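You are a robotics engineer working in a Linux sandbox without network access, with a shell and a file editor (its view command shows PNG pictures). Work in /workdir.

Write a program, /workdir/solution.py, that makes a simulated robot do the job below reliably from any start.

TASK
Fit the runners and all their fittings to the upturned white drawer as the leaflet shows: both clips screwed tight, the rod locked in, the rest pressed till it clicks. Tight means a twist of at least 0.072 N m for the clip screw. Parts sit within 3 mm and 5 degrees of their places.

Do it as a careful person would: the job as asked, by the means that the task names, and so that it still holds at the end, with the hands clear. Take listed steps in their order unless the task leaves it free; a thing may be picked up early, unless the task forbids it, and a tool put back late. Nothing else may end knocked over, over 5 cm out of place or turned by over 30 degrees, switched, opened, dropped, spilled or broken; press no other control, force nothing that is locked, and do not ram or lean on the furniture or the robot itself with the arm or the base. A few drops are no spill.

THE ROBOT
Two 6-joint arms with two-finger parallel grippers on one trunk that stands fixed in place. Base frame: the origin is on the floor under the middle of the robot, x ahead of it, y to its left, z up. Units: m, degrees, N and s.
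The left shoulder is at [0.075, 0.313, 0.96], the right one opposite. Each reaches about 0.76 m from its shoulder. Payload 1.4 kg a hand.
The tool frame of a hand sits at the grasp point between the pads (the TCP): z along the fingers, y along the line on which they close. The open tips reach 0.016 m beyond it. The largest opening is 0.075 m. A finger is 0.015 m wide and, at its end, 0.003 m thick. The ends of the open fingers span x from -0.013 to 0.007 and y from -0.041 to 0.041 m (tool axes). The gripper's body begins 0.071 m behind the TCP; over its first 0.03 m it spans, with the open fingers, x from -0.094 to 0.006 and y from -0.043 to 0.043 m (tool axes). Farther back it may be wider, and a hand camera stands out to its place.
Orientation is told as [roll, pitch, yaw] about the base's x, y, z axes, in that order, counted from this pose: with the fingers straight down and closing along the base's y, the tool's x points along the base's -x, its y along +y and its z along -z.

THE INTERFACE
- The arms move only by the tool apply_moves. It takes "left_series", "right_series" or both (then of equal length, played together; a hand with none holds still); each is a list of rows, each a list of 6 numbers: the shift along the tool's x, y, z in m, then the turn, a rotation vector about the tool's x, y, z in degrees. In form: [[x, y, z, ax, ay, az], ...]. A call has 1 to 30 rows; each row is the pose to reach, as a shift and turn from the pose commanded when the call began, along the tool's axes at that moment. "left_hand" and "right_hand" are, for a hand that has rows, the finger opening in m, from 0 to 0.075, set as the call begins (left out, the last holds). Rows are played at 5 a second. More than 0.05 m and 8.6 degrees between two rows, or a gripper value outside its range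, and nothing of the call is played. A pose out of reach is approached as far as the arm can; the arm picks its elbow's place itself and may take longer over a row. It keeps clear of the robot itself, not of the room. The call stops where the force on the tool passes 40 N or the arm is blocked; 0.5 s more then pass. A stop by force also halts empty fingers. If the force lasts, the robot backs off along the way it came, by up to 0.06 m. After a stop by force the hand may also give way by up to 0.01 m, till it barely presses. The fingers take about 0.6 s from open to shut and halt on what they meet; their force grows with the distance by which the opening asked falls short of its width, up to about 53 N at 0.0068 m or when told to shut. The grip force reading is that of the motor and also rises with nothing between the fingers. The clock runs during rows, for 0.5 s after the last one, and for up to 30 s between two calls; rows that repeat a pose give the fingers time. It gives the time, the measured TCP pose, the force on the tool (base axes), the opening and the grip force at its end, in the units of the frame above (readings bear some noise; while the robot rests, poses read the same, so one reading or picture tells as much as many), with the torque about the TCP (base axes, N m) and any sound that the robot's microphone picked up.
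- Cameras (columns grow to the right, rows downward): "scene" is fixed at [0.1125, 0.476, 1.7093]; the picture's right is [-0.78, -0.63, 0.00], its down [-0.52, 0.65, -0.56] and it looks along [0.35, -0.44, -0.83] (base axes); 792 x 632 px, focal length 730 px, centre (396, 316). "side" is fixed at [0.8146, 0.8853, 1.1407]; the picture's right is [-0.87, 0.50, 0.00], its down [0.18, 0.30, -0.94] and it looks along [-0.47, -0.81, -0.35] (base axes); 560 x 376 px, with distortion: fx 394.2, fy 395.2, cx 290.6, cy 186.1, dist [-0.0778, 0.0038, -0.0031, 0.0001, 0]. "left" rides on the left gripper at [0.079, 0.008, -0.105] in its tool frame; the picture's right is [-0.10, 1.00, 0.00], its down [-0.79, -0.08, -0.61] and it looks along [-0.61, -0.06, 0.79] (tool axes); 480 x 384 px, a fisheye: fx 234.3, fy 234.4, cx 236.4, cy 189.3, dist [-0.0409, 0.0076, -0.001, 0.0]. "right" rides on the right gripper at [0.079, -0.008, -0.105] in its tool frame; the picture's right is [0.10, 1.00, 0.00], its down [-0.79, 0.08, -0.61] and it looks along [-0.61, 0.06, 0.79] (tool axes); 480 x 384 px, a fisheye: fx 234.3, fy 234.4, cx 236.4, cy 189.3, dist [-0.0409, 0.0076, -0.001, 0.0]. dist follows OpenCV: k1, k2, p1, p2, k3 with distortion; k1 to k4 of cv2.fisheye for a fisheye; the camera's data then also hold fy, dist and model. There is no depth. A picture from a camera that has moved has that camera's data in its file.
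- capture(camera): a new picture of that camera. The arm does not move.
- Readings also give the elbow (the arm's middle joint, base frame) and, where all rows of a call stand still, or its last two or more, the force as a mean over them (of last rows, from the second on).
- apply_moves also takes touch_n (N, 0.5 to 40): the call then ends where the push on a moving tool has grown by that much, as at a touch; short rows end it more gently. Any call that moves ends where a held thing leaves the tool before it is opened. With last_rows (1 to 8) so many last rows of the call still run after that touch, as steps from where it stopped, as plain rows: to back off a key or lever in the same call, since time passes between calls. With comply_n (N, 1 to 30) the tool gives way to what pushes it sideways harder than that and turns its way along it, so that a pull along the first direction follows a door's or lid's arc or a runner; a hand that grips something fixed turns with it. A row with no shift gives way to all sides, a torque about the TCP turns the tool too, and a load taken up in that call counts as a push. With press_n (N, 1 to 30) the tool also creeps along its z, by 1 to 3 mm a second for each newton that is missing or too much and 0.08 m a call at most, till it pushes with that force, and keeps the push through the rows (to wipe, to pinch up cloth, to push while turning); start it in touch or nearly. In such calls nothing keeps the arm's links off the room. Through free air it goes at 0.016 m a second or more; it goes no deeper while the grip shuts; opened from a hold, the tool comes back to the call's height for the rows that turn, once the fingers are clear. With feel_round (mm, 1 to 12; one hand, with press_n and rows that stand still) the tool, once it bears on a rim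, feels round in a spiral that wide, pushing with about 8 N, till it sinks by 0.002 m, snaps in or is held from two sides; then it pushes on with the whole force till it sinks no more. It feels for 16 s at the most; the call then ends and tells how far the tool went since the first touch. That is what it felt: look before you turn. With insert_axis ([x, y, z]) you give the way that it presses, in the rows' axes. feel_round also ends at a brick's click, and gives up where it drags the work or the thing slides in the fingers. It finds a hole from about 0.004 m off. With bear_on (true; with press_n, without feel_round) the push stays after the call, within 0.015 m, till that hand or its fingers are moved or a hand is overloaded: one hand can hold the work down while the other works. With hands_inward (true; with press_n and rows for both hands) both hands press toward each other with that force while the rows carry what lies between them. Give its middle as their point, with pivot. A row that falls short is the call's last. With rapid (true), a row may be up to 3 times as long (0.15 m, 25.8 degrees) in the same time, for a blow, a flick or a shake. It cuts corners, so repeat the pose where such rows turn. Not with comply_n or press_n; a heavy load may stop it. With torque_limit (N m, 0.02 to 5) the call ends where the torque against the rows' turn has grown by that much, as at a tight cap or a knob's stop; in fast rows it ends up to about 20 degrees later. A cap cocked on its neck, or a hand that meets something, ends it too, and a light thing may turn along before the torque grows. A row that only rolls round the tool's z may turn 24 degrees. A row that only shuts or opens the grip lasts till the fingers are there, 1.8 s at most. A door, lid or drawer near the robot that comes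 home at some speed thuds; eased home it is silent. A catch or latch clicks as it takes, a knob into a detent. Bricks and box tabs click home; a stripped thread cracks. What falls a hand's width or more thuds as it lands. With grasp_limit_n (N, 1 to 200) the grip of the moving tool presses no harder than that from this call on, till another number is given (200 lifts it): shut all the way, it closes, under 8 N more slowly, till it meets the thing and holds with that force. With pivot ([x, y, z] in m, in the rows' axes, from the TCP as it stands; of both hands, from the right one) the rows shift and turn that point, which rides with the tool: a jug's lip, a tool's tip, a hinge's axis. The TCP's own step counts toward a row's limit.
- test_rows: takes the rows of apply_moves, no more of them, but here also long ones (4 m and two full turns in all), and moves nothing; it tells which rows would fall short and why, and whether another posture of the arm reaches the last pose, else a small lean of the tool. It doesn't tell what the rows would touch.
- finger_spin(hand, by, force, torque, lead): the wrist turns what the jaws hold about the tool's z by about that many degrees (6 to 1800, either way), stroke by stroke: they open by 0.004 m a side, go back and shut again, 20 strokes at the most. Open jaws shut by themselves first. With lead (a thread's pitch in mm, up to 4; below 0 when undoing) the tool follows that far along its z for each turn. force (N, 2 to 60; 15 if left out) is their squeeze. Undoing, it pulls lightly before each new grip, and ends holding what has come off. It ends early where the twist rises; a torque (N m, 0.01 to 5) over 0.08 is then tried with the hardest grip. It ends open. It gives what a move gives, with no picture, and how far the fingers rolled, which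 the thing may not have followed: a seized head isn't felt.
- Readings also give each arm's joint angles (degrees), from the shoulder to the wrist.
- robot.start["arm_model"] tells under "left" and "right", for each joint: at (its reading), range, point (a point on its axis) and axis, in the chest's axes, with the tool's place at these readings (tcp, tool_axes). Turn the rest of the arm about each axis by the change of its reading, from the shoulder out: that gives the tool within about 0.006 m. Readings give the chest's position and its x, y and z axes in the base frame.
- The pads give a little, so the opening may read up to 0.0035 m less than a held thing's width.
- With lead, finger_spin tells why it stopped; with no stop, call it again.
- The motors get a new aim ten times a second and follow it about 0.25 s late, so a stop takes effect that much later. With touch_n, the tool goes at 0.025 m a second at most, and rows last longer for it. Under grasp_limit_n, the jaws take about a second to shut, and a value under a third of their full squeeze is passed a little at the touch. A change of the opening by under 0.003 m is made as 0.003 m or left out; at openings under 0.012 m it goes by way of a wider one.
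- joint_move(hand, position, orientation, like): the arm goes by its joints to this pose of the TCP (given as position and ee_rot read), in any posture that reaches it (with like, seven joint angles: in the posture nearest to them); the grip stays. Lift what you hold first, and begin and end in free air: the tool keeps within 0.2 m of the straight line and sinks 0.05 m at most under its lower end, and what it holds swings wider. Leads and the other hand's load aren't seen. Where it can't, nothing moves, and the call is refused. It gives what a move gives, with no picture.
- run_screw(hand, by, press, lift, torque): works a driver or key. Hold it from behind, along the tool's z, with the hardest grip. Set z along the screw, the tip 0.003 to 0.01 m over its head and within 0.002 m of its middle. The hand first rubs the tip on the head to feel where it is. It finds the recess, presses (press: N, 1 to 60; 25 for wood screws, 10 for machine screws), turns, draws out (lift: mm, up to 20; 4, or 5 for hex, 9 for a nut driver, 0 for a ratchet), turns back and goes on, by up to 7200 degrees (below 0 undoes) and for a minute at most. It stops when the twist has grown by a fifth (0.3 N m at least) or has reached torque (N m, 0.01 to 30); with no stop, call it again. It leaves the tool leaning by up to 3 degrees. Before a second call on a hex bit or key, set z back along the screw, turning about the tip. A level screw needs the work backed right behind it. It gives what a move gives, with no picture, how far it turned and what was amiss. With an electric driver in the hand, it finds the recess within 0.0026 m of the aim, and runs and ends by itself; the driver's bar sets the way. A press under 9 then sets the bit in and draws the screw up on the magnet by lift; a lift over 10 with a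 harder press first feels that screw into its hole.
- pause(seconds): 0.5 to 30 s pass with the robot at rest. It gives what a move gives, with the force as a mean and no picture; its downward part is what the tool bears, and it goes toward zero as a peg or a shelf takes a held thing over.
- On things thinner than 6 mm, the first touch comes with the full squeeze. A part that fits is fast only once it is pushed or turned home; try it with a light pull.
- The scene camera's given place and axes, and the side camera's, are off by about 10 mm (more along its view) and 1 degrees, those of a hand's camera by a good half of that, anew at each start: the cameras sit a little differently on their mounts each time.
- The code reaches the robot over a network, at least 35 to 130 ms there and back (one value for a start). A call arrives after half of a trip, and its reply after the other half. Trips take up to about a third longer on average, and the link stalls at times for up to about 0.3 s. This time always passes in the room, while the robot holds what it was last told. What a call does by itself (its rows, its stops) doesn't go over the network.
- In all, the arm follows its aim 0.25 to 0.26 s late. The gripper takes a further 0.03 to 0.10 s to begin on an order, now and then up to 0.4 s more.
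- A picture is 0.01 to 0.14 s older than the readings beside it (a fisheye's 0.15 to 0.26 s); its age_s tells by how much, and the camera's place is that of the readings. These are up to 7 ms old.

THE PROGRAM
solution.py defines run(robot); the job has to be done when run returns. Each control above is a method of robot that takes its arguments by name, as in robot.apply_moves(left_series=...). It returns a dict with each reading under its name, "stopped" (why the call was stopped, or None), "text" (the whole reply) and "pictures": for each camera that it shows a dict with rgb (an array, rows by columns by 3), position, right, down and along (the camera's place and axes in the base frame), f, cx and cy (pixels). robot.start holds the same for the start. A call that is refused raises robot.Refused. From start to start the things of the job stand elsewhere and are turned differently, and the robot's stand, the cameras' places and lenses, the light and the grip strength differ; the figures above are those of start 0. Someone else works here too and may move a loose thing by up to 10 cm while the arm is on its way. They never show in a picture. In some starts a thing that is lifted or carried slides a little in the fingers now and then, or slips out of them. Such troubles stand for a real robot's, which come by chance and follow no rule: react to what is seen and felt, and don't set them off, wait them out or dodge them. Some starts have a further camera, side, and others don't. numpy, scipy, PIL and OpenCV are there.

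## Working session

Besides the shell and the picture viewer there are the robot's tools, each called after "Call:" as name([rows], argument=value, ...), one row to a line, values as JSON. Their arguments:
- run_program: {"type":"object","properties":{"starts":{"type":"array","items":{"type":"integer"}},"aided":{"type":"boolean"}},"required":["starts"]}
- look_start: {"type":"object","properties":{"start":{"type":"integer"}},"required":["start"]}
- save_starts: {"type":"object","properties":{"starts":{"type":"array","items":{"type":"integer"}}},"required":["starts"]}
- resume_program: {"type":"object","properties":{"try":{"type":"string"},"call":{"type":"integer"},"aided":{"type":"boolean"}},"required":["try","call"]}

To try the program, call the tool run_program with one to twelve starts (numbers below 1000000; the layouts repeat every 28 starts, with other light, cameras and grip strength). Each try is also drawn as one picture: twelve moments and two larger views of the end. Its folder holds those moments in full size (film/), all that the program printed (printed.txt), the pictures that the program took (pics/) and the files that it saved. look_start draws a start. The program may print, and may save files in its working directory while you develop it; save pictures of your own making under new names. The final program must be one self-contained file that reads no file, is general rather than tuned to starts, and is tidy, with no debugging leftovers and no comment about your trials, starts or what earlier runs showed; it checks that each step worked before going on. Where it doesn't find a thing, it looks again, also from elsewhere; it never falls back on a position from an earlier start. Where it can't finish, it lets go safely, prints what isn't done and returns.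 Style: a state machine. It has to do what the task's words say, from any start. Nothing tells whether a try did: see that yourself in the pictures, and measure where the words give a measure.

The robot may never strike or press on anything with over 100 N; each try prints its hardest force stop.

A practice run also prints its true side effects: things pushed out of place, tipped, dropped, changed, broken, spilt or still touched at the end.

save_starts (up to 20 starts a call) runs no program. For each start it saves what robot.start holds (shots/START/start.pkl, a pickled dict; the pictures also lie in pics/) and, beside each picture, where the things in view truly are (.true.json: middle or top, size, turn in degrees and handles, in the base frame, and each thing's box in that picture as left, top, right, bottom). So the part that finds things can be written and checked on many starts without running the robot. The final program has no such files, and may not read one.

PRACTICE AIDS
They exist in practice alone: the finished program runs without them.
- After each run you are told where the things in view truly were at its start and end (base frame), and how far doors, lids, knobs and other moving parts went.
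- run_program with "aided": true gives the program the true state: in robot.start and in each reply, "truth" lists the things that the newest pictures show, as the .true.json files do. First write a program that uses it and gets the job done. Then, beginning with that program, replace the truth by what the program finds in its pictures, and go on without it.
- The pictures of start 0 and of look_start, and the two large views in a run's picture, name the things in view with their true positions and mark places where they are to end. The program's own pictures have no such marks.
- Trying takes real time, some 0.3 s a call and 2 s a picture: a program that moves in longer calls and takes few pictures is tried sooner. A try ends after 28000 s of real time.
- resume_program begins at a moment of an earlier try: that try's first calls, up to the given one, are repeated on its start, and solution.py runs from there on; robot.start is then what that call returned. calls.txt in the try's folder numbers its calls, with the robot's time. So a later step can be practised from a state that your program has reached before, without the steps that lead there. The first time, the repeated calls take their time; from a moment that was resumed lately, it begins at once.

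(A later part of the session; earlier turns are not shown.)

```bash
cd /workdir; cat src/h_grasp.py
```

```text
# ---------------------------------------------------------------- ways to hold a part

GRIP_POINT = vec(1, 0, 7) * MM
TAKING_GAPS = ((7, 7, 0.0), (4.5, 4.5, 0.4), (2.7, 2.7, 1.3), (1.2, 6, 2.2), (6, 1.2, 2.2))
LEAVING_GAPS = ((3.5, 3.5, 0.0), (1.7, 1.7, 0.8))
TIGHTNESS = vec(np.inf, 4.0, 1.8, 0.7, 0.0)
REGRASP = 5.0
SEAT, ANY_REST = -1, -2
TIPS = (0, 24, 51, 12)
SLANTS = attitudes(range(0, 66, 5), 10)
STAGES = [(-0.09, 0.3), (-0.11, 0.23), (-0.03, 0.23), (0.0, 0.31), (-0.03, 0.02), (0.07, 0.25), (-0.1, 0.34), (0.04, 0.03),
          (-0.04, 0.495), (0.04, 0.5), (-0.1, 0.52), (-0.01, 0.545)]


def pad_lines():
    """Places on and round a pad in mm: x, z, how far the pad recedes there, and 1 on its rim, 2 inside, 0 beside it."""
    profile, rows = np.array(FINGER)[::-1], []
    for z in (12.7, 10.6, 8.6, 6.6, 4.5, 2, -1, -5, -11, -19, -30, -44, -60):
        near, far, recess = (np.interp(z, profile[:, 0], profile[:, k]) for k in (1, 2, 3))
        for x in np.linspace(far + 0.3, near - 0.3, 2 + int((near - far) / (2.6 if z > -3 else 9))):
            rows.append([x, z, recess, 0 if z > 11 else 1 + (-3 < z < 9 and far + 1.5 < x < near - 1.5)])
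        rows += [[x, z, recess, 0] for x in (far - 2, near + 2)]
    return np.array(rows, np.float32)


PAD = pad_lines()


def extents(solids, points, axis):
    """Where lines through the points, along an axis of the solids' frame, first enter and last leave them."""
    low, high = np.full(len(points), np.inf), np.full(len(points), -np.inf)
    for s in solids:
        across = np.delete(np.arange(3), axis)
        at = np.flatnonzero(((points >= s.V.min(0)) & (points <= s.V.max(0)))[:, across].all(1))
        slope = np.where(np.abs(s.N[:, axis]) < 1e-6, 1e-6, s.N[:, axis])
        t = -(points[at][:, across] @ s.N[:, across].T + s.D) / slope
        enter, leave = t[:, slope < 0].max(1), t[:, slope > 0].min(1)
        at, enter, leave = at[enter < leave], enter[enter < leave], leave[enter < leave]
        low[at], high[at] = np.minimum(low[at], enter), np.maximum(high[at], leave)
    return low, high


class Grips:
    """Tool poses in a part's frame that hold it, with the width held, the width to pass over, a cost,
    and a number that grips of one attitude at about one place share."""

    def __init__(self, R, p, width, span, cost, family):
        self.R, self.p, self.width, self.span, self.cost, self.family = R, p, width, span, cost, family

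    def __len__(self):
        return len(self.p)

    @staticmethod
    def single(held, width):
        G = inv(held)
        return Grips(G[None, :3, :3], G[None, :3, 3], vec(width), vec(width), vec(0), np.zeros(1, int))

    @staticmethod
    def of(part):
        solids = [s for s in part.shape.solids if not s.flat]
        main = np.vstack([s.V for s in solids[:3 if part.kind.name == 'bearing' else 1]])
        low, high = np.maximum(main.min(0), -0.078), np.minimum(main.max(0), 0.078)
        if part.kind.name == 'damper':
            solids = solids[:-1]
        elif part.kind.name == 'screw':
            low[2] = -0.006
        steps = [np.linspace(a + MM, b - MM, 7 if b - a > 0.012 else 5) for a, b in zip(low, high)]
        along = None if part.axis is None else int(part.axis.argmax())
        found = []
        for axis in range(3) if along is None else (1, along):
            u, v = np.delete(np.arange(3), axis)
            spots = np.array([a * np.eye(3)[u] + b * np.eye(3)[v] for a in steps[u] for b in steps[v]])
            for sign in (1, -1)[:1 if axis == 1 and len(part.twins) > 1 else 2]:
                for swing in range(0, 1 if axis == along else 360, 5 if part.kind.name == 'screw' else 10):
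                    y = sign * np.eye(3)[axis]
                    z = turn(y, swing) @ np.eye(3)[u]
                    found.append(Grips._tried(part, solids, np.c_[np.cross(y, z), y, z], spots, axis, len(found)))
        return Grips(*map(np.concatenate, zip(*found)))

    @staticmethod
    def _tried(part, solids, R, spots, axis, attitude):
        p = spots - R @ GRIP_POINT
        lines = p[:, None] + (PAD[:, :2] * MM) @ R[:, ::2].T
        low, high = (e.reshape(len(p), -1) for e in extents(solids, lines.reshape(-1, 3), axis))
        low, high, on, inner = low + PAD[:, 2] * MM, high - PAD[:, 2] * MM, PAD[:, 3] > 0, PAD[:, 3] > 1
        bottom, top = np.minimum(low[:, on].min(1), 1), np.maximum(high[:, on].max(1), -1)
        both = (low < bottom[:, None] + 0.4 * MM) & (high > top[:, None] - 0.4 * MM)
        middle, count = (top + bottom) / 2, (both & inner).sum(1)
        span = 2 * np.maximum(high.max(1) - middle, middle - low.min(1))
        p[:, axis] += middle
        palm = (part.shape.points[::4] - p[:, None]) @ R
        clear = ~((palm[..., 2] < -0.06) & (palm[..., 0] > -0.1) & (palm[..., 0] < 0.11)).any(1)
        keep = np.flatnonzero((count > 1) & (span < WIDEST - 0.004) & (top - bottom > 0.003) & clear)
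        touch = both[keep] & on
        centre = touch @ PAD[:, :2] / touch.sum(1, keepdims=True)
        spread = np.sqrt((touch * ((PAD[:, :2] - centre[:, None]) ** 2).sum(2)).sum(1) / touch.sum(1))
        depth = TIP / MM - np.where(touch, PAD[:, 1], 99).min(1)
        lever = np.linalg.norm(np.delete(spots[keep] - part.balance, axis, 1), axis=1) / (0.6 * part.shape.radius + 0.004)
        cost = 2.5 / spread + 8 / depth ** 2 + 1.5 * (np.abs(centre[:, 0] - 1) / 6) ** 3 + 0.6 * lever ** 2 - 0.7
        family = 8 * attitude + np.fix(spots[keep, 0] / 0.0255).astype(int)
        return np.repeat(R[None], len(keep), 0), p[keep], (top - bottom)[keep], span[keep], cost, family


def ways_up(arm, R, p, sliding):
    """The way up from each tool pose; with sliding, one that keeps the pads sliding along the part.
    A hand that is down at the table, with the trunk over it, leaves backward."""
    under = (p[:, 2] + TIP * R[:, 2, 2] < 0.016) & (apply(inv(arm.calibration.base), p)[:, 0] < 0.2) & (R[:, 2, 0] > 0.3)
    ways = np.where(under[:, None], -R[:, :, 2] * vec(1, 1, 0.5), EZ - sliding * R[:, 2, 1:2] * R[:, :, 1])
    return ways / np.linalg.norm(ways, axis=1, keepdims=True)


def rate(arm, space, R, p, width, span, gaps, rise=0.0):
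    """The cost of standing at each tool pose with the fingers round a part, and the number of the best gaps."""
    cost, choice = np.full(len(p), np.inf), np.zeros(len(p), int)
    at = np.flatnonzero(R[:, 2, 2] < -0.25)
    if len(at):
        q, room = arm.calibration.joints_many(R[at], p[at], span[at] + 0.012)
        at, q, room = at[room > 2], q[room > 2], room[room > 2]
    if len(at) and rise:
        room = np.minimum(room, arm.calibration.joints_many(R[at], p[at] + rise * ways_up(arm, R[at], p[at], 0), span[at] + 0.012)[1])
        at, q, room = at[room > 2], q[room > 2], room[room > 2]
    if not len(at):
        return cost, choice
    shut = space.clearance(arm.hand, R[at], p[at], q, width[at])
    for k, (a, b, price) in enumerate(gaps):
        i = np.flatnonzero((cost[at] > price + TIGHTNESS[shut]) & (span[at] + (a + b) * MM < WIDEST))
        if len(i):
            j = at[i]
            level = space.clearance(arm.hand, R[j], p[j] + R[j, :, 1] * (a - b) * MM / 2, q[i], span[j] + (a + b) * MM)
            total = price + TIGHTNESS[np.minimum(level, shut[i])]
            choice[j[total < cost[j]]] = k
            cost[j] = np.minimum(cost[j], total)
    wrist = apply(inv(arm.calibration.base), p[at] + R[at] @ WRIST)
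    cost[at] += np.maximum(6 / room - 0.4, 0) + 1.5 * R[at, 2, 1] ** 2 + 3 * ((wrist[:, 0] < 0.16) & (wrist[:, 2] < 0.79))
    return cost, choice


def pinches(points, middle, radius, R):
    """Places at which the tool, turned by R, pinches a body of these points: turns, places, widths, spans and costs."""
    up = unit(EZ - R[2, 1] * R[:, 1])
    across = np.cross(R[:, 1], up)
    sides = np.linspace(*np.clip(np.percentile((points - middle) @ across, (15, 85)), -0.06, 0.06), 5)
    p = np.array([middle + s * across + h * up for s in sides for h in (-0.007, -0.0045, -0.002, 0, 0.002)]) - R @ GRIP_POINT
    x, y, z = ((points @ R)[None] - (p @ R)[:, None]).astype(np.float32).transpose(2, 0, 1)
    depth = TIP - z
    inside = np.minimum(np.minimum(depth, 0.0068 - x), 0.75 * (x + 0.003 + 0.9 * depth))
    (low, high), (first, last), (inner, outer) = ((np.where(m, y, 1).min(1), np.where(m, y, -1).max(1))
                                                  for m in (inside > 0, inside > -0.002, (inside > 0) & (depth > 0.003)))
    keep = (outer - inner > 0.004) & (high - low < 0.06)
    ends = [(inside > 0) & (np.abs(y - end[:, None]) < 0.0008) for end in (low, high)]
    a, b = (np.c_[(x * m).sum(1), (z * m).sum(1)] / np.maximum(m.sum(1), 1)[:, None] for m in ends)
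    width, centre = np.maximum(high - low, MM), (high + low) / 2
    lever = np.linalg.norm(((middle - p) @ R)[:, ::2] - (a + b) / 2, axis=1) / (0.6 * radius + 0.004)
    slant = np.linalg.norm(a - b, axis=1) / width
    cost = 3 * slant ** 2 + ((width - outer + inner) / 0.002) ** 2 + 1.5 * lever ** 2
    keep &= cost < 6
    span = 2 * np.maximum(last - centre, centre - first)
    return np.repeat(R[None], keep.sum(), 0), (p + np.outer(centre, R[:, 1]))[keep], width[keep], span[keep], cost[keep]


def placed(grips, R, p):
    """The grips' tool poses for a part at each of these poses, and the number of the grip in each."""
    return (R[:, None] @ grips.R).reshape(-1, 3, 3), (grips.p @ R.transpose(0, 2, 1) + p[:, None]).reshape(-1, 3), \
        np.tile(np.arange(len(grips)), len(R))


def turned(R, p, turns, pivots):
    return turns @ R, pivots + (turns @ (p - pivots)[..., None])[..., 0]


class Plan:
    """Chooses grips that bring a part home, by way of laying it down and taking it anew where one grip won't do."""

    def __init__(self, arm, part, space, owner=None):
        """With owner, the plan of the hand on the part's side, that hand goes on from where this one lays the part down."""
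        if part.grips is None:
            part.grips = Grips.of(part)
        self.arm, self.part, self.space, self.grips, self.owner = arm, part, space, part.grips, owner
        self.onward = np.mean([self.at_seat(self.grips, lift).min(0) for lift in (0, -0.0006)], 0)
        self.stages = self.values = None

    def at_seat(self, grips, lift):
        """The cost of bringing the part home with each grip, for each of its turns that look the same."""
        part = self.part
        at = part.seat[:3, 3] + (part.kind.stands + lift) * EZ
        R, p, g = placed(grips, part.seat[:3, :3] @ part.twins, np.tile(at, (len(part.twins), 1)))
        cost = rate(self.arm, self.space, R, p, grips.width[g], grips.span[g], LEAVING_GAPS, part.kind.depth + 0.006)[0]
        at = np.flatnonzero(np.isfinite(cost))
        if len(at):
            pegs = ((part.pegs - grips.p[g[at]])[:, None] @ grips.R[g[at]])[:, 0]
            pushing = loaded(self.arm.hand, self.arm.calibration.joints_many(R[at], p[at])[0], pegs, -part.kind.push * EZ)
            cost[at] += np.clip(5 - room_of(self.arm.hand, pushing, grips.width[g[at]]), 0, 30)
        overhang = np.linalg.norm((R @ (WRIST - GRIP_POINT))[:, :2], axis=1)
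        aside = np.linalg.norm((grips.p + grips.R @ GRIP_POINT - part.pegs)[g, :2], axis=1) / (0.012 + 0.1 * part.shape.radius)
        return (cost + 3 * (1 + R[:, 2, 2]) + 5 * overhang + 0.6 * np.minimum(aside, 1.5) ** 2).reshape(len(part.twins), -1)

    def _stances(self, grips, down, tip):
        """Tool poses for the part lying on the plane z = 0, or held up to tip degrees short of that, from where it falls
        into place; their costs, grips and turns."""
        part = self.part
        turns, corners = facing(down) @ part.twins, (part.hull - part.balance).T.astype(np.float32)
        R, p, g = placed(grips, turns, -turns @ part.balance)
        twin = np.repeat(np.arange(len(turns)), len(grips))
        keep = R[:, 2, 2] < -math.cos(math.radians(75 + tip))
        keep &= (np.abs(R[:, 2, 1]) < 0.3) | (part.axis is None or len(grips) == 1)
        R, p, g, twin = R[keep], p[keep], g[keep], twin[keep]
        lean = np.cross(R[:, :, 2], -EZ) + 1e-9
        if part.long:
            lean = turns[twin, :, 0] * np.copysign(1, (lean * turns[twin, :, 0]).sum(1, keepdims=True))
        axes, tilts = lean / np.linalg.norm(lean, axis=1, keepdims=True), np.radians(np.arange(0, tip + 10, 3))
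        up = (np.cos(tilts)[:, None, None] * EZ + np.sin(tilts)[:, None, None] * np.cross(EZ, axes))[:, :, None] @ turns[twin]
        tall = -(up[:, :, 0].astype(np.float32) @ corners).min(2)
        steps = np.maximum((np.diff(tall, axis=0) > 0).cumprod(0).sum(0) - 3, 0)
        R, p = turned(R, p, Rotation.from_rotvec(axes * tilts[steps, None]).as_matrix() if len(R) else R, 0 * p)
        p[:, 2] += 0.0015 * (tip > 0) + tall[steps, np.arange(len(p))]
        sides = SKIN[:, 3] * R[:, 2, 1:2] * (grips.span[g, None] / 2 + 0.003)
        heights = (R[:, 2] @ SKIN[:, :3].T * MM + p[:, 2:] + sides) / MM
        level = sum((heights > np.take(HEADROOM, k + SKIN[:, 4].astype(int))).all(1) for k in range(4))
        cost = TIGHTNESS[level] + 0.5 * (tip > 0) + 0.15 * steps + np.maximum(steps - 8, 0)
        keep = (level > 0) & (R[:, 2, 2] < -0.25)
        return R[keep], p[keep], cost[keep], g[keep], twin[keep]

    def _on_stages(self, grips, rest, gaps, tip):
        """For each stage of this rest and each grip: the cost of standing there, and the tool poses that were judged."""
        stages = [s for s in self.stages if s[0] == rest]
        costs = np.full((len(stages), len(grips)), np.inf)
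        if not stages:
            return costs, []
        R, p, flat, g, twin = self._stances(grips, self.part.rests[rest][0], tip)
        if not len(p):
            return costs, []
        order = np.argsort(flat + 0.3 * grips.cost[g])
        _, first, member = np.unique((twin * 10000 + grips.family[g])[order], return_index=True, return_inverse=True)
        first, member = order[first], member[np.argsort(order)]
        frames = np.array([s[1] for s in stages])
        Rs, ps, _ = placed(Grips(R[first], p[first], *[None] * 4), frames[:, :3, :3], frames[:, :3, 3])
        each = np.tile(g[first], len(stages))
        cost = rate(self.arm, self.space, Rs, ps, grips.width[each], grips.span[each], gaps, 0.02)[0].reshape(len(stages), -1)
        cost = cost[:, member] + flat - np.minimum(flat[first][member], np.minimum(cost[:, member], 4))
        cost += 8 * (tip > 0 and self.part.rests[rest][1] < 20)
        np.minimum.at(costs, (np.arange(len(stages))[:, None], g), cost)
        return costs, [frame @ pose(R[i], p[i]) for frame, i in zip(frames, cost.argmin(1))]

    def _places(self, side):
        """The middles of the stages on one side: on the drawer, on the board and on the table."""
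        return [apply(self.space.table, vec(x, y * side, 0)) if y > 0.43 else vec(x, y * side, (BOARD_TOP if y > 0.15 else FLOOR_TOP) * MM)
                for x, y in STAGES]

    def _find_stages(self):
        """Flat free places where the part can lie: the rest, a frame on the ground and the part's pose."""
        part, space, self.stages, places = self.part, self.space, [], 0
        for at in self._places(part.side):
            before = len(self.stages)
            if places == 4 or abs(at[1]) < 0.15 and list(PAINTS)[main_paint(part)] in ('ivory', 'steel', 'grey'):
                continue
            for rest, (down, margin) in enumerate(part.rests):
                for yaw in range(0, 360 * (margin > 9), 30):
                    frame, R = pose(turn(EZ, yaw), at), facing(down)
                    T = frame @ pose(R, -R @ part.balance - EZ * (R[2] @ (part.hull - part.balance).T).min())
                    points = apply(T, part.shape.points[::5])
                    if np.abs(space.height(points, 5) - HEADROOM[5] * MM - at[2]).max() < 0.002:
                        self.stages.append((rest, frame, T))
            places += len(self.stages) > before
        self.stages.sort(key=lambda s: s[0])

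    def widen(self):
        """Works out what it costs to get home from each stage, and with each grip by way of a stage."""
        if self.stages is not None:
            return
        if self.owner:
            self.owner.widen()
            self.stages, self.values = self.owner.stages, self.owner.values
        else:
            self._find_stages()
            self.values = np.zeros(0)
        if not self.stages:
            return
        rests = range(len(self.part.rests))
        tips = TIPS[:2 + self.part.long]
        lay = np.min([np.vstack([self._on_stages(self.grips, rest, LEAVING_GAPS[:1], tip)[0] for rest in rests]) for tip in tips], 0)
        if self.owner:
            self.onward = np.minimum(self.onward, (lay + self.values[:, None]).min(0))
            return
        take = np.vstack([self._on_stages(self.grips, rest, TAKING_GAPS[1:2], 0)[0] for rest in rests]) + self.grips.cost
        risk = np.array([REGRASP + 25 / self.part.rests[s[0]][1] + 4 * self.part.spills.count(s[0]) for s in self.stages])
        for _ in range(4):
            self.values = (take + self.onward).min(1) + risk
            self.onward = np.minimum(self.onward, (lay + self.values[:, None]).min(0))

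    def _as_it_lies(self):
        """What it costs to get home from a stage on which the part lies as it does now."""
        rest = self.part.nearest_rest()
        return min([value for value, stage in zip(self.values, self.stages) if stage[0] == rest] + [80])

    def _best(self, R, p, width, span, cost, failed):
        """Of these tool poses round the part: the number, the open hand's pose, the opening and the cost of the best, or None."""
        if not len(p):
            return None
        more, choice = rate(self.arm, self.space, R, p, width, span, TAKING_GAPS, 0.02)
        cost = cost + more + 1.0 * (1 + R[:, 2, 2])
        for T in failed:
            cost += 4 * np.exp((np.sum(R * T[:3, :3], (1, 2)) - 3) / 0.15)
        for i in np.argsort(cost)[:min(np.isfinite(cost).sum(), 60)]:
            a, b, _ = TAKING_GAPS[choice[i]]
            tool, opening = pose(R[i], p[i] + R[i, :, 1] * (a - b) * MM / 2), span[i] + (a + b) * MM
            if self.open_above(tool, opening):
                return i, tool, opening, cost[i]
        return None

    def _gripping(self, failed):
        """The best of the grips that hold the part squarely."""
        part, grips, twins = self.part, self.grips, self.part.twins
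        R, p, g = placed(grips, part.T[:3, :3] @ twins, np.tile(part.T[:3, 3], (len(twins), 1)))
        at = np.flatnonzero((R[:, 2, 2] < -0.3) & np.isfinite(self.onward[g]))
        g = g[at]
        found = self._best(R[at], p[at], grips.width[g], grips.span[g], grips.cost[g] + self.onward[g], failed)
        if found is None:
            return None
        i, tool, opening, cost = found
        lying = part.T @ pose(twins[at[i] // len(grips)])
        held = inv(pose(grips.R[g[i]], grips.p[g[i]]))
        return Take(self, tool, opening, grips.width[g[i]], held, lying, cost - self.onward[g[i]], cost, False)

    def _snatching(self, failed):
        """The best way to pinch the part anyhow, only to carry it to where it can be gripped squarely."""
        part, R = self.part, SLANTS[np.abs(SLANTS[:, 2, 1]) < 0.5]
        points = apply(part.T, part.shape.points[::1 + len(part.shape.points) // 350]).astype(np.float32)
        middle = apply(part.T, part.balance)
        nearest = points[np.linalg.norm(points - self.arm.calibration.base[:3, 3] - shoulder(self.arm.hand), axis=1).argmin()]
        R = R[self.arm.calibration.joints_many(R, (middle + nearest) / 2 - R @ GRIP_POINT, 0.03)[1] > 1]
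        R = R[np.argsort(2 * R[:, 2, 1] ** 2 + R[:, 2, 2] + np.random.default_rng(len(failed)).uniform(0, 1.5, len(R)))[:900]]
        found = [pinches(points, middle, part.shape.radius, attitude) for attitude in R]
        if not found:
            return None
        R, p, width, span, cost = map(np.concatenate, zip(*found))
        found = self._best(R, p, width, span, cost + 2.5, failed)
        if found is None:
            return None
        i, tool, opening, cost = found
        return Take(self, tool, opening, width[i], inv(pose(R[i], p[i])) @ part.T, part.T, cost, cost + self._as_it_lies() + 1.5, True)

    def open_above(self, T, opening):
        p = T[:3, 3] + np.outer((0.004, 0.01, 0.018, 0.026), ways_up(self.arm, *stack([T]), 1)[0])
        R = np.repeat(T[None, :3, :3], len(p), 0)
        q, room = self.arm.calibration.joints_many(R, p, opening)
        return room.min() > 0.5 and self.space.clearance(self.arm.hand, R, p, q, opening, 1).all()

    def take(self, failed=()):
        """The best way to take the part from where it lies, or None; failed lists tool poses that didn't work."""
        best = self._gripping(failed)
        if best is None or best.cost > REGRASP + 3:
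            self.widen()
            best = self._gripping(failed)
        if self.part.state == 'loose' and (best is None or best.cost > REGRASP + 3 and best.strain > 2.5):
            best = cheapest([best, self._snatching(failed)])
        return best

    def leave(self, held, width, home=True):
        """Where the held part is to go: its pose, and the number of the rest that it is to lie on, or SEAT, or ANY_REST."""
        grip, part = Grips.single(held, width), self.part
        direct = np.min([self.at_seat(grip, lift)[:, 0] + lift / 0.001 for lift in (0, 0.0015)], 0) + (0 if home else np.inf)
        options = [(direct.min() - 2, part.seat @ pose(part.twins[direct.argmin()]), SEAT)]
        if direct.min() > REGRASP + 3:
            self.widen()
            for rest in range(len(part.rests)):
                values = np.minimum(self.values[[s[0] == rest for s in self.stages]], 90)
                for tip in TIPS:
                    costs, tools = self._on_stages(grip, rest, LEAVING_GAPS, tip)
                    options += [(cost + value, tool @ held, rest) for cost, value, tool in zip(costs[:, 0], values, tools)]
        best = min(options, key=lambda option: option[0])
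        return best[1:] if np.isfinite(best[0]) else (self._anyhow(held, width), ANY_REST)

    def _anyhow(self, held, width):
        """The pose in which the part comes nearest to a stage, however it then falls."""
        turns, corners = SLANTS[SLANTS[:, 2, 2] < -0.7][::3], apply(held, self.part.hull)
        lowest = (turns[:, 2] @ corners.T).min(1)
        bottom = np.minimum(lowest, skin_at(turns, 0 * turns[:, 0], width + 0.007)[..., 2].min(1) - 0.0015)
        offsets = -(turns @ corners.mean(0)) * vec(1, 1, 0) - np.outer(bottom, EZ)
        places = [place * vec(1, 1, 0) for place in self._places(self.arm.side)]
        p = np.vstack([offsets + place + self.space.height(place, 7) * EZ - HEADROOM[7] * MM * EZ for place in places])
        R, widths = np.tile(turns, (len(places), 1, 1)), np.full(len(p), width)
        cost = np.minimum(rate(self.arm, self.space, R, p, widths, widths, LEAVING_GAPS, 0.02)[0], 50)
        drop = p[:, 2] + np.tile(lowest, len(places)) - np.repeat([self.space.height(place) for place in places], len(turns))
        best = np.argmin(cost + drop / 0.002 + R[:, 2, 2])
        return pose(R[best], p[best]) @ held


class Take:
    """A planned grip: the tool's pose and opening, the width held, the part's pose in the hand and where it lies,
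    the cost of the grip alone (strain) and with all that follows, and whether it is a mere pinch."""

    def __init__(self, plan, tool, opening, width, held, lying, strain, cost, rough):
        self.plan, self.tool, self.opening, self.width, self.held = plan, tool, opening, width, held
        self.lying, self.strain, self.cost, self.rough = lying, strain, cost, rough


def cheapest(takes):
    return min(filter(None, takes), key=lambda take: take.cost, default=None)


# ---------------------------------------------------------------- bringing a part into reach

HOOK_ATTITUDES = attitudes(range(30, 66, 5), 8)
HANDLES = {'left': ((-60, 60), 0.022, 0.02), 'right': ((-80, -50, -20, 10, 35, 60, 85), 0.0185, 0.046)}
DRAG_LIFT = 11


def slide(hand, distance):
    """The board's motion when this hand's end goes so far away from the robot and the other end stays."""
    return nudge(np.r_[0, 0, 0, 0, 0, -SIGN[hand] * distance / (HANDLE_Y + 0.43)], -0.43 * SIGN[hand] * EY)


def handle(arm, space, distance):
    """The tool's pose on the rod's cradle or on the driver's rails for dragging the board so far, or None.
    The hand leans the way that it pulls, as its wrist is weak across."""
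    places, depth, width = HANDLES[arm.hand]
    way, best = np.sign(distance), (np.inf, None)
    for lean in range(5, 46, 5):
        R = np.repeat([turn(EY, way * lean) @ DOWN], len(places), 0)
        lowest = skin_at(R[:1], np.zeros((1, 3)), 0.0, SKIN[:TIP_SKIN])[..., 2].min()
        p = np.array([[x * MM - R[0, 0] @ GRIP_POINT, HANDLE_Y * arm.side, depth - lowest] for x in places])
        q, room = arm.calibration.joints_many(R, p)
        for shift in (0, distance):
            moved, reaching = arm.calibration.joints_many(R, p + shift * EX)
            pulling = loaded(arm.hand, moved, GRIP_POINT, DRAG_LIFT * EZ + 12 * way * EX)
            room = np.minimum(room, np.minimum(reaching, room_of(arm.hand, pulling) + 2))
        level = space.clearance(arm.hand, R, p + MM * EZ, q, width + 0.012)
        cost = abs(lean - 32 + 8 * way) / 8 + TIGHTNESS[level] + np.where(room > 0.5, np.clip(7 - room, 0, None), np.inf)
        if cost.min() < best[0]:
            best = cost.min(), pose(R[0], p[cost.argmin()])
    return best[1]


def hook(arm, part, space, crowded, length):
    """Tool poses that draw the part toward the shoulder, with the shut fingertips behind it; crowded is the space with the part."""
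    middle = apply(part.T, part.balance) * vec(1, 1, 0)
    way = unit((apply(arm.calibration.base, shoulder(arm.hand)) - middle) * vec(1, 1, 0))
    across, top = np.cross(EZ, way), crowded.height(middle + np.outer(np.arange(-0.01, 0.01, MM), way)).max()
    R = HOOK_ATTITUDES[HOOK_ATTITUDES[:, :, 2] @ way < -0.4]
    skin = skin_at(R, 0 * R[:, 0], 0.0, SKIN[SKIN[:, 4] < 2])
    tips = skin[np.arange(len(R)), skin[..., 2].argmin(1)]
    best, steps = (np.inf, []), np.arange(0, length + 0.01, 0.005)
    for height in np.arange(0.002, max(top - 0.0045, 0.0021), 0.003):
        below = skin[..., 2] - tips[:, 2:] < max(top - height, 0.004)
        low, high = np.where(below, skin @ across, 1).min(1), np.where(below, skin @ across, -1).max(1)
        starts = middle + np.outer(height - tips[:, 2], EZ) - np.outer(tips @ way, way) - np.outer((low + high) / 2, across)
        at = np.arange(len(R))
        for behind in np.arange(0.004, part.shape.radius + 0.05, 0.002):
            p = starts[at] - behind * way
            q, room = arm.calibration.joints_many(R[at], p, 0.0) if len(at) else (None, at)
            if not (room > 2).any():
                break
            at, p, q, room = (a[room > 2] for a in (at, p, q, room))
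            free = crowded.clearance(arm.hand, R[at], p, q, 0.0, 3) > 2
            cost = 3 * (1 + R[at, 2, 2]) + 4 * (height / top) ** 2 + 6 / room - (high - low)[at] / 0.02
            for i in np.flatnonzero(free)[np.argsort(cost[free])][:5]:
                Rs, ps = np.repeat(R[None, at[i]], len(steps), 0), p[i] + np.outer(steps, way)
                qs, rooms = arm.calibration.joints_many(Rs, ps, 0.0)
                count = np.cumprod((rooms > 2) & (space.clearance(arm.hand, Rs, ps, qs, 0.0, 2) > 1)).sum()
                total = cost[i] + 4 * (1 - count / len(steps))
                if count > 3 and total < best[0]:
                    best = total, [pose(Rs[0], place) for place in ps[:count]]
            at = at[~free]
    return best[1]
```

```bash
cd /workdir; cat tools/lg.sh; cat tools/dev.py | head -60; ls runs/034_start428; grep -n "push\|blocked" runs/034_start428/log.txt | cut -c1-260 | head -60
```

```text
#!/bin/sh
# lg.sh run_start t0 t1 [extra exclusion]
awk -v a=$2 -v b=$3 '{t=$1; if ($1 ~ /^#/) {t=substr($2,3)} } t+0>=a && t+0<=b' /workdir/runs/$1/log.txt | grep -v " go [0-9]* 0$\|view \|cover${4:+\\|$4}" | sed 's/-0\.0/0/g; s/\.0\b//g' | cut -c1-170
import sys,json,glob,pickle,os,time
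def load(*names):
    src=''.join(open(f'/workdir/src/{n}.py').read() for n in names)
    open('/tmp/_all.py','w').write(src)
    g=sys._getframe(1).f_globals
    exec(compile(src,'/tmp/_all.py','exec'),g)
import cv2,numpy as np
np.set_printoptions(precision=4,suppress=True,linewidth=160)
def pic(f):
    p=json.load(open(f[:-4]+'.json')); p['rgb']=cv2.imread(f)[:,:,::-1].copy(); return p
def draw(view,sets,sc=2,agree=None,crop=None,gamma=0.7):
    im=(np.clip(view.rgb/np.percentile(view.rgb,99),0,1)**gamma*255).astype(np.uint8)[:,:,::-1]
    x0,y0=0,0
    if crop is not None:
        x0,y0,S=int(crop[0]-crop[2]//2),int(crop[1]-crop[2]//2),crop[2]
        im=cv2.copyMakeBorder(im,400,400,400,400,0)[y0+400:y0+400+S,x0+400:x0+400+S]
    im=cv2.resize(im,None,fx=sc,fy=sc,interpolation=cv2.INTER_CUBIC)
    for k,px in enumerate(sets):
        for i,p in enumerate(px):
            a=1 if agree is None else agree[k][i]
            q=((p-[x0,y0]+0.5)*sc-0.5)*16
            if abs(q).max()<1e6: cv2.circle(im,(int(q[0]),int(q[1])),12,(0,255,0) if a>0.4 else (255,0,255),-1,cv2.LINE_AA,4)
    return im
def grid(ims,cols,out='/workdir/v/a.png'):
    h=max(i.shape[0] for i in ims);w=max(i.shape[1] for i in ims)
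    M=np.zeros(((len(ims)+cols-1)//cols*h,cols*w,3),np.uint8)
    for k,i in enumerate(ims): M[k//cols*h:k//cols*h+i.shape[0],k%cols*w:k%cols*w+i.shape[1]]=i
    cv2.imwrite(out,M)
def truth(s):
    return json.load(open(f'/workdir/shots/{s}/pics/000_scene.true.json'))['things']
def centre(s):
    t={x['name']:x['centre'] for x in truth(s%28)}
    r=t['right runner']
    return np.array([r[0],r[1]+0.212,0.72])
def views_of(folder):
    """Views saved by a survey, rebuilt."""
    g=sys._getframe(1).f_globals;out=[];G={h:g['Gripper'](h) for h in('left','right')}
    for d in pickle.load(open(folder+'/views.pkl','rb')):
        v=g['View'](dict(rgb=d['rgb'],f=d['focal'][0],fy=d['focal'][1],cx=d['middle'][0],cy=d['middle'][1],dist=d['dist'],model=d['model'],right=[1,0,0],down=[0,1,0],along=[0,0,1],position=[0,0,0]))
        v.T=d['T'];v.own=[g['Body'](b.shape,T) for b,T in zip(G[d['hand']].bodies(0.07),d['own'])];v.tag=d['tag'];v.hand=d['hand'];v.score=d['score'];v.placed=v.score>0.42;out.append(v)
    return out
def logged(folder):
    f=open(folder+'/views.pk','rb');L=[]
    while True:
        try: L.append(pickle.load(f))
        except EOFError: return L
def view_of(folder,n,L=None):
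    """Logged view number n of a run, rebuilt; also its record."""
    g=sys._getframe(1).f_globals;L=L or logged(folder);d=L[n-1]
    files=sorted((f for f in glob.glob(folder+'/pics/*.png') if not os.path.basename(f).startswith('000') and f.endswith(('left.png','right.png'))),key=lambda f:int(os.path.basename(f).split('_')[0]))
    v=g['View'](pic(files[n-1]));v.T=d['T'];v.tool=d['tool'];v.own=[g['Body'](b.shape,T) for b,T in zip(g['Gripper'](d['hand']).bodies(0.07),d['own'])];v.score=d['score']
    if 'base' in d: v.others=[g['Body'](g['TRUNK'],d['base'])]
    return v,d
def scene_of(scene,d):
    for p,(s,T) in zip(scene.parts,d['parts']): p.state,p.T=s,T
    scene.feet=d.get('feet',{'left':(0.29,0),'right':(0.24,0)})
    if 'table' in d: scene.follow(np.linalg.inv(d['table'])@scene.table.T) if 0 else setattr(scene,'table',type(scene.table)(scene.table.shape,d['table'],'table'));scene.ground=sys._getframe(1).f_globals['ground_heights'](d['table'],scene.feet)
    return scene
def outline(view,bodies,fixed=()):
    g=sys._getframe(1).f_globals;e=g['Edges'](view,bodies,list(fixed));return view.project(e.P)
calls.txt
film
film.png
log.txt
pics
printed.txt
solution.py
views.pk
83:  143 push 10 [-0.2 -0.3 -1.0 -0.0 -0.2 -0.0] [0.7 -1.2 8.4] () TRUE([-89.0 72.0 88.0] -90 1)
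106:  183 push 10 [-0.1 -0.0 -0.2 0.1 -0.1 0.0] [0.9 0.9 9.2] () TRUE([-89.0 -72.0 88.0] -90 1)
287:  900 push 17 [1.2 1.3 -2.5 0.3 0.0 0.3] [-5.7 2.1 13.9] (snap) TRUE([-76.0 59.0 103.0] -90 1)
349: 1047 push 17 [-0.4 2.6 -4.0 0.6 0.3 0.3] [-2.3 1.7 13.4] (snap) TRUE([-77.0 85.0 99.0] -72 2)
369: 1087 push 17 [0.5 -1.5 -2.3 -0.4 0.2 -0.1] [-6.2 -2.7 15.3] (snap) TRUE([-76.0 -58.0 103.0] -90 1)
397: 1151 push 17 [1.0 -2.7 -3.1 -0.6 -0.3 -0.1] [-3.4 -0.9 14.4] (snap) TRUE([-77.0 -84.0 99.0] -96 1)
418: 1192 push 16 [-0.1 -1.5 -0.2 -0.1 -0.0 -0.0] [-2.3 -0.2 13.5] () TRUE([4.0 -113.0 102.0] -90 0)
420: 1195 push 22 [-0.2 -1.7 -2.5 -0.4 -0.0 -0.0] [2.0 0.3 18.9] (snap) TRUE([4.0 -113.0 101.0] -90 0)
450: 1272 push 16 [-2.3 -0.2 -2.4 0.1 0.7 -0.1] [-6.0 2.6 11.0] () TRUE([4.0 115.0 102.0] -90 0)
452: 1275 push 22 [-3.1 0.6 -4.8 0.4 0.7 -0.1] [-3.0 1.4 17.3] (snap) TRUE([4.0 114.0 101.0] -90 0)
471: 1310 push 17 [-4.5 0.9 -7.6 0.2 1.2 0.3] [-2.8 2.4 13.4] (snap) TRUE([0.0 114.0 112.0] -90 0)
509: 1396 push 17 [-1.3 1.9 -2.7 0.4 0.2 0.3] [-1.2 0.0 14.5] () TRUE([-96.0 114.0 111.0] -135 2)
510: 1399 push 22 [-1.4 2.2 -4.3 0.7 0.4 0.2] [-2.1 -0.7 19.3] () TRUE([-96.0 114.0 111.0] -135 2)
511: 1402 push 27 [-3.8 3.2 -7.0 1.1 0.8 0.2] [-2.2 -1.1 23.0] () TRUE([-96.0 114.0 111.0] -135 2)
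512: 1405 push 31 [-5.0 3.9 -11.7 1.5 1.2 0.1] [-0.7 -1.0 26.9] () TRUE([-96.0 114.0 111.0] -135 2)
535: 1446 push 17 [-2.3 -2.3 -2.9 -0.3 0.6 -0.1] [-3.0 -0.9 13.9] (snap) 
573:   #700 t=1526 apply_moves {'stopped': 'stopped in row 13 (right hand): the arm was blocked; the commanded pose is now the measured one', 'heard': 'snap', 'stopped in row 13 (right hand)': 'the arm was blocked; the commanded pose is now the measured one'}
574: 1526 push 17 [-0.1 0.4 -0.1 0.2 0.4 -0.0] [-0.3 -0.4 0.0] (snap) TRUE([-96.0 -114.0 111.0] 153 1)
597:   #726 t=1581 apply_moves {'stopped': 'stopped in row 14 (right hand): the arm was blocked; the commanded pose is now the measured one', 'stopped in row 14 (right hand)': 'the arm was blocked; the commanded pose is now the measured one'}
598: 1581 push 17 [-0.4 0.8 0.9 -0.2 -0.1 0.2] [1.4 0.2 1.8] () 
614:   #742 t=1608 apply_moves {'stopped': 'stopped in row 14 (right hand): the arm was blocked; the commanded pose is now the measured one', 'stopped in row 14 (right hand)': 'the arm was blocked; the commanded pose is now the measured one'}
615: 1608 push 17 [-0.1 0.3 0.2 -0.2 -0.0 -0.1] [-0.2 0.1 1.6] () 
625:   #755 t=1635 apply_moves {'stopped': 'stopped in row 14 (right hand): the arm was blocked; the commanded pose is now the measured one', 'stopped in row 14 (right hand)': 'the arm was blocked; the commanded pose is now the measured one'}
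626: 1635 push 17 [-0.3 -0.2 1.2 -0.2 -0.5 -0.2] [-0.5 -0.5 2.0] () 
642:   #773 t=1666 apply_moves {'stopped': 'stopped in row 14 (right hand): the arm was blocked; the commanded pose is now the measured one', 'stopped in row 14 (right hand)': 'the arm was blocked; the commanded pose is now the measured one'}
643: 1666 push 17 [-0.2 -0.2 -0.1 -0.2 -0.1 0.1] [0.8 0.4 2.7] () 
654:   #790 t=1700 apply_moves {'stopped': 'stopped in row 14 (right hand): the arm was blocked; the commanded pose is now the measured one', 'stopped in row 14 (right hand)': 'the arm was blocked; the commanded pose is now the measured one'}
655: 1700 push 17 [0.2 0.6 0.7 -0.0 -0.1 -0.1] [0.8 1.3 1.4] () 
671:   #806 t=1727 apply_moves {'stopped': 'stopped in row 14 (right hand): the arm was blocked; the commanded pose is now the measured one', 'stopped in row 14 (right hand)': 'the arm was blocked; the commanded pose is now the measured one'}
672: 1727 push 17 [-0.2 -0.1 0.2 0.1 -0.2 -0.0] [-0.6 0.6 2.4] () 
683:   #823 t=1762 apply_moves {'stopped': 'stopped in row 14 (right hand): the arm was blocked; the commanded pose is now the measured one', 'stopped in row 14 (right hand)': 'the arm was blocked; the commanded pose is now the measured one'}
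684: 1762 push 17 [0.1 0.5 0.2 -0.3 0.3 -0.0] [0.8 0.9 2.7] () 
700:   #840 t=1792 apply_moves {'stopped': 'stopped in row 14 (right hand): the arm was blocked; the commanded pose is now the measured one', 'stopped in row 14 (right hand)': 'the arm was blocked; the commanded pose is now the measured one'}
701: 1792 push 17 [0.1 0.2 0.7 0.0 -0.5 0.3] [-0.9 0.3 2.3] () 
711:   #853 t=1819 apply_moves {'stopped': 'stopped in row 14 (right hand): the arm was blocked; the commanded pose is now the measured one', 'stopped in row 14 (right hand)': 'the arm was blocked; the commanded pose is now the measured one'}
712: 1819 push 17 [1.0 0.0 1.9 -0.2 -0.1 -0.1] [-0.5 0.5 2.1] () 
728:   #868 t=1844 apply_moves {'stopped': 'stopped in row 14 (right hand): the arm was blocked; the commanded pose is now the measured one', 'stopped in row 14 (right hand)': 'the arm was blocked; the commanded pose is now the measured one'}
729: 1844 push 17 [0.2 0.1 0.8 0.0 -0.6 -0.0] [0.3 0.8 1.3] () 
739:   #881 t=1872 apply_moves {'stopped': 'stopped in row 14 (right hand): the arm was blocked; the commanded pose is now the measured one', 'stopped in row 14 (right hand)': 'the arm was blocked; the commanded pose is now the measured one'}
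740: 1872 push 17 [0.1 -0.8 0.1 0.0 -0.1 0.1] [-0.3 0.4 1.9] () 
756:   #898 t=1901 apply_moves {'stopped': 'stopped in row 14 (right hand): the arm was blocked; the commanded pose is now the measured one', 'stopped in row 14 (right hand)': 'the arm was blocked; the commanded pose is now the measured one'}
757: 1901 push 17 [-0.0 -0.3 0.4 0.0 -0.6 -0.2] [0.0 0.1 0.9] () 
767:   #911 t=1929 apply_moves {'stopped': 'stopped in row 14 (right hand): the arm was blocked; the commanded pose is now the measured one', 'stopped in row 14 (right hand)': 'the arm was blocked; the commanded pose is now the measured one'}
768: 1929 push 17 [-0.3 0.1 -1.1 0.0 -0.1 -0.0] [1.0 0.1 1.5] () 
784:   #929 t=1960 apply_moves {'stopped': 'stopped in row 14 (right hand): the arm was blocked; the commanded pose is now the measured one', 'stopped in row 14 (right hand)': 'the arm was blocked; the commanded pose is now the measured one'}
785: 1960 push 17 [0.2 -0.6 0.4 -0.1 0.0 -0.0] [-0.6 0.4 2.8] () 
795:   #942 t=1987 apply_moves {'stopped': 'stopped in row 14 (right hand): the arm was blocked; the commanded pose is now the measured one', 'stopped in row 14 (right hand)': 'the arm was blocked; the commanded pose is now the measured one'}
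796: 1987 push 17 [-0.1 -0.1 0.8 0.1 -0.2 -0.1] [0.6 -0.1 3.1] () 
812:   #963 t=2024 apply_moves {'stopped': 'stopped in row 14 (right hand): the arm was blocked; the commanded pose is now the measured one', 'stopped in row 14 (right hand)': 'the arm was blocked; the commanded pose is now the measured one'}
813: 2024 push 17 [0.2 -0.6 0.7 -0.2 -0.4 -0.1] [1.0 0.1 1.9] () 
823:   #976 t=2052 apply_moves {'stopped': 'stopped in row 14 (right hand): the arm was blocked; the commanded pose is now the measured one', 'stopped in row 14 (right hand)': 'the arm was blocked; the commanded pose is now the measured one'}
824: 2052 push 17 [1.4 -0.5 1.8 -0.3 -0.5 -0.2] [0.6 -0.6 2.1] () 
848:   #1008 t=2110 apply_moves {'stopped': 'stopped in row 14 (right hand): the arm was blocked; the commanded pose is now the measured one', 'stopped in row 14 (right hand)': 'the arm was blocked; the commanded pose is now the measured one'}
849: 2110 push 17 [0.2 -0.3 0.1 -0.0 -0.0 -0.2] [-0.6 -0.2 1.4] () 
859:   #1021 t=2137 apply_moves {'stopped': 'stopped in row 14 (right hand): the arm was blocked; the commanded pose is now the measured one', 'stopped in row 14 (right hand)': 'the arm was blocked; the commanded pose is now the measured one'}
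860: 2137 push 17 [1.2 0.4 1.9 0.2 -0.7 0.1] [0.1 0.7 1.3] () 
876:   #1039 t=2168 apply_moves {'stopped': 'stopped in row 14 (right hand): the arm was blocked; the commanded pose is now the measured one', 'stopped in row 14 (right hand)': 'the arm was blocked; the commanded pose is now the measured one'}
877: 2168 push 17 [0.3 0.2 0.5 0.1 -0.1 -0.0] [-0.1 0.4 2.6] () 
887:   #1052 t=2196 apply_moves {'stopped': 'stopped in row 14 (right hand): the arm was blocked; the commanded pose is now the measured one', 'stopped in row 14 (right hand)': 'the arm was blocked; the commanded pose is now the measured one'}
888: 2196 push 17 [0.3 0.1 0.5 -0.1 -0.3 0.0] [-0.9 0.1 3.1] () 
```

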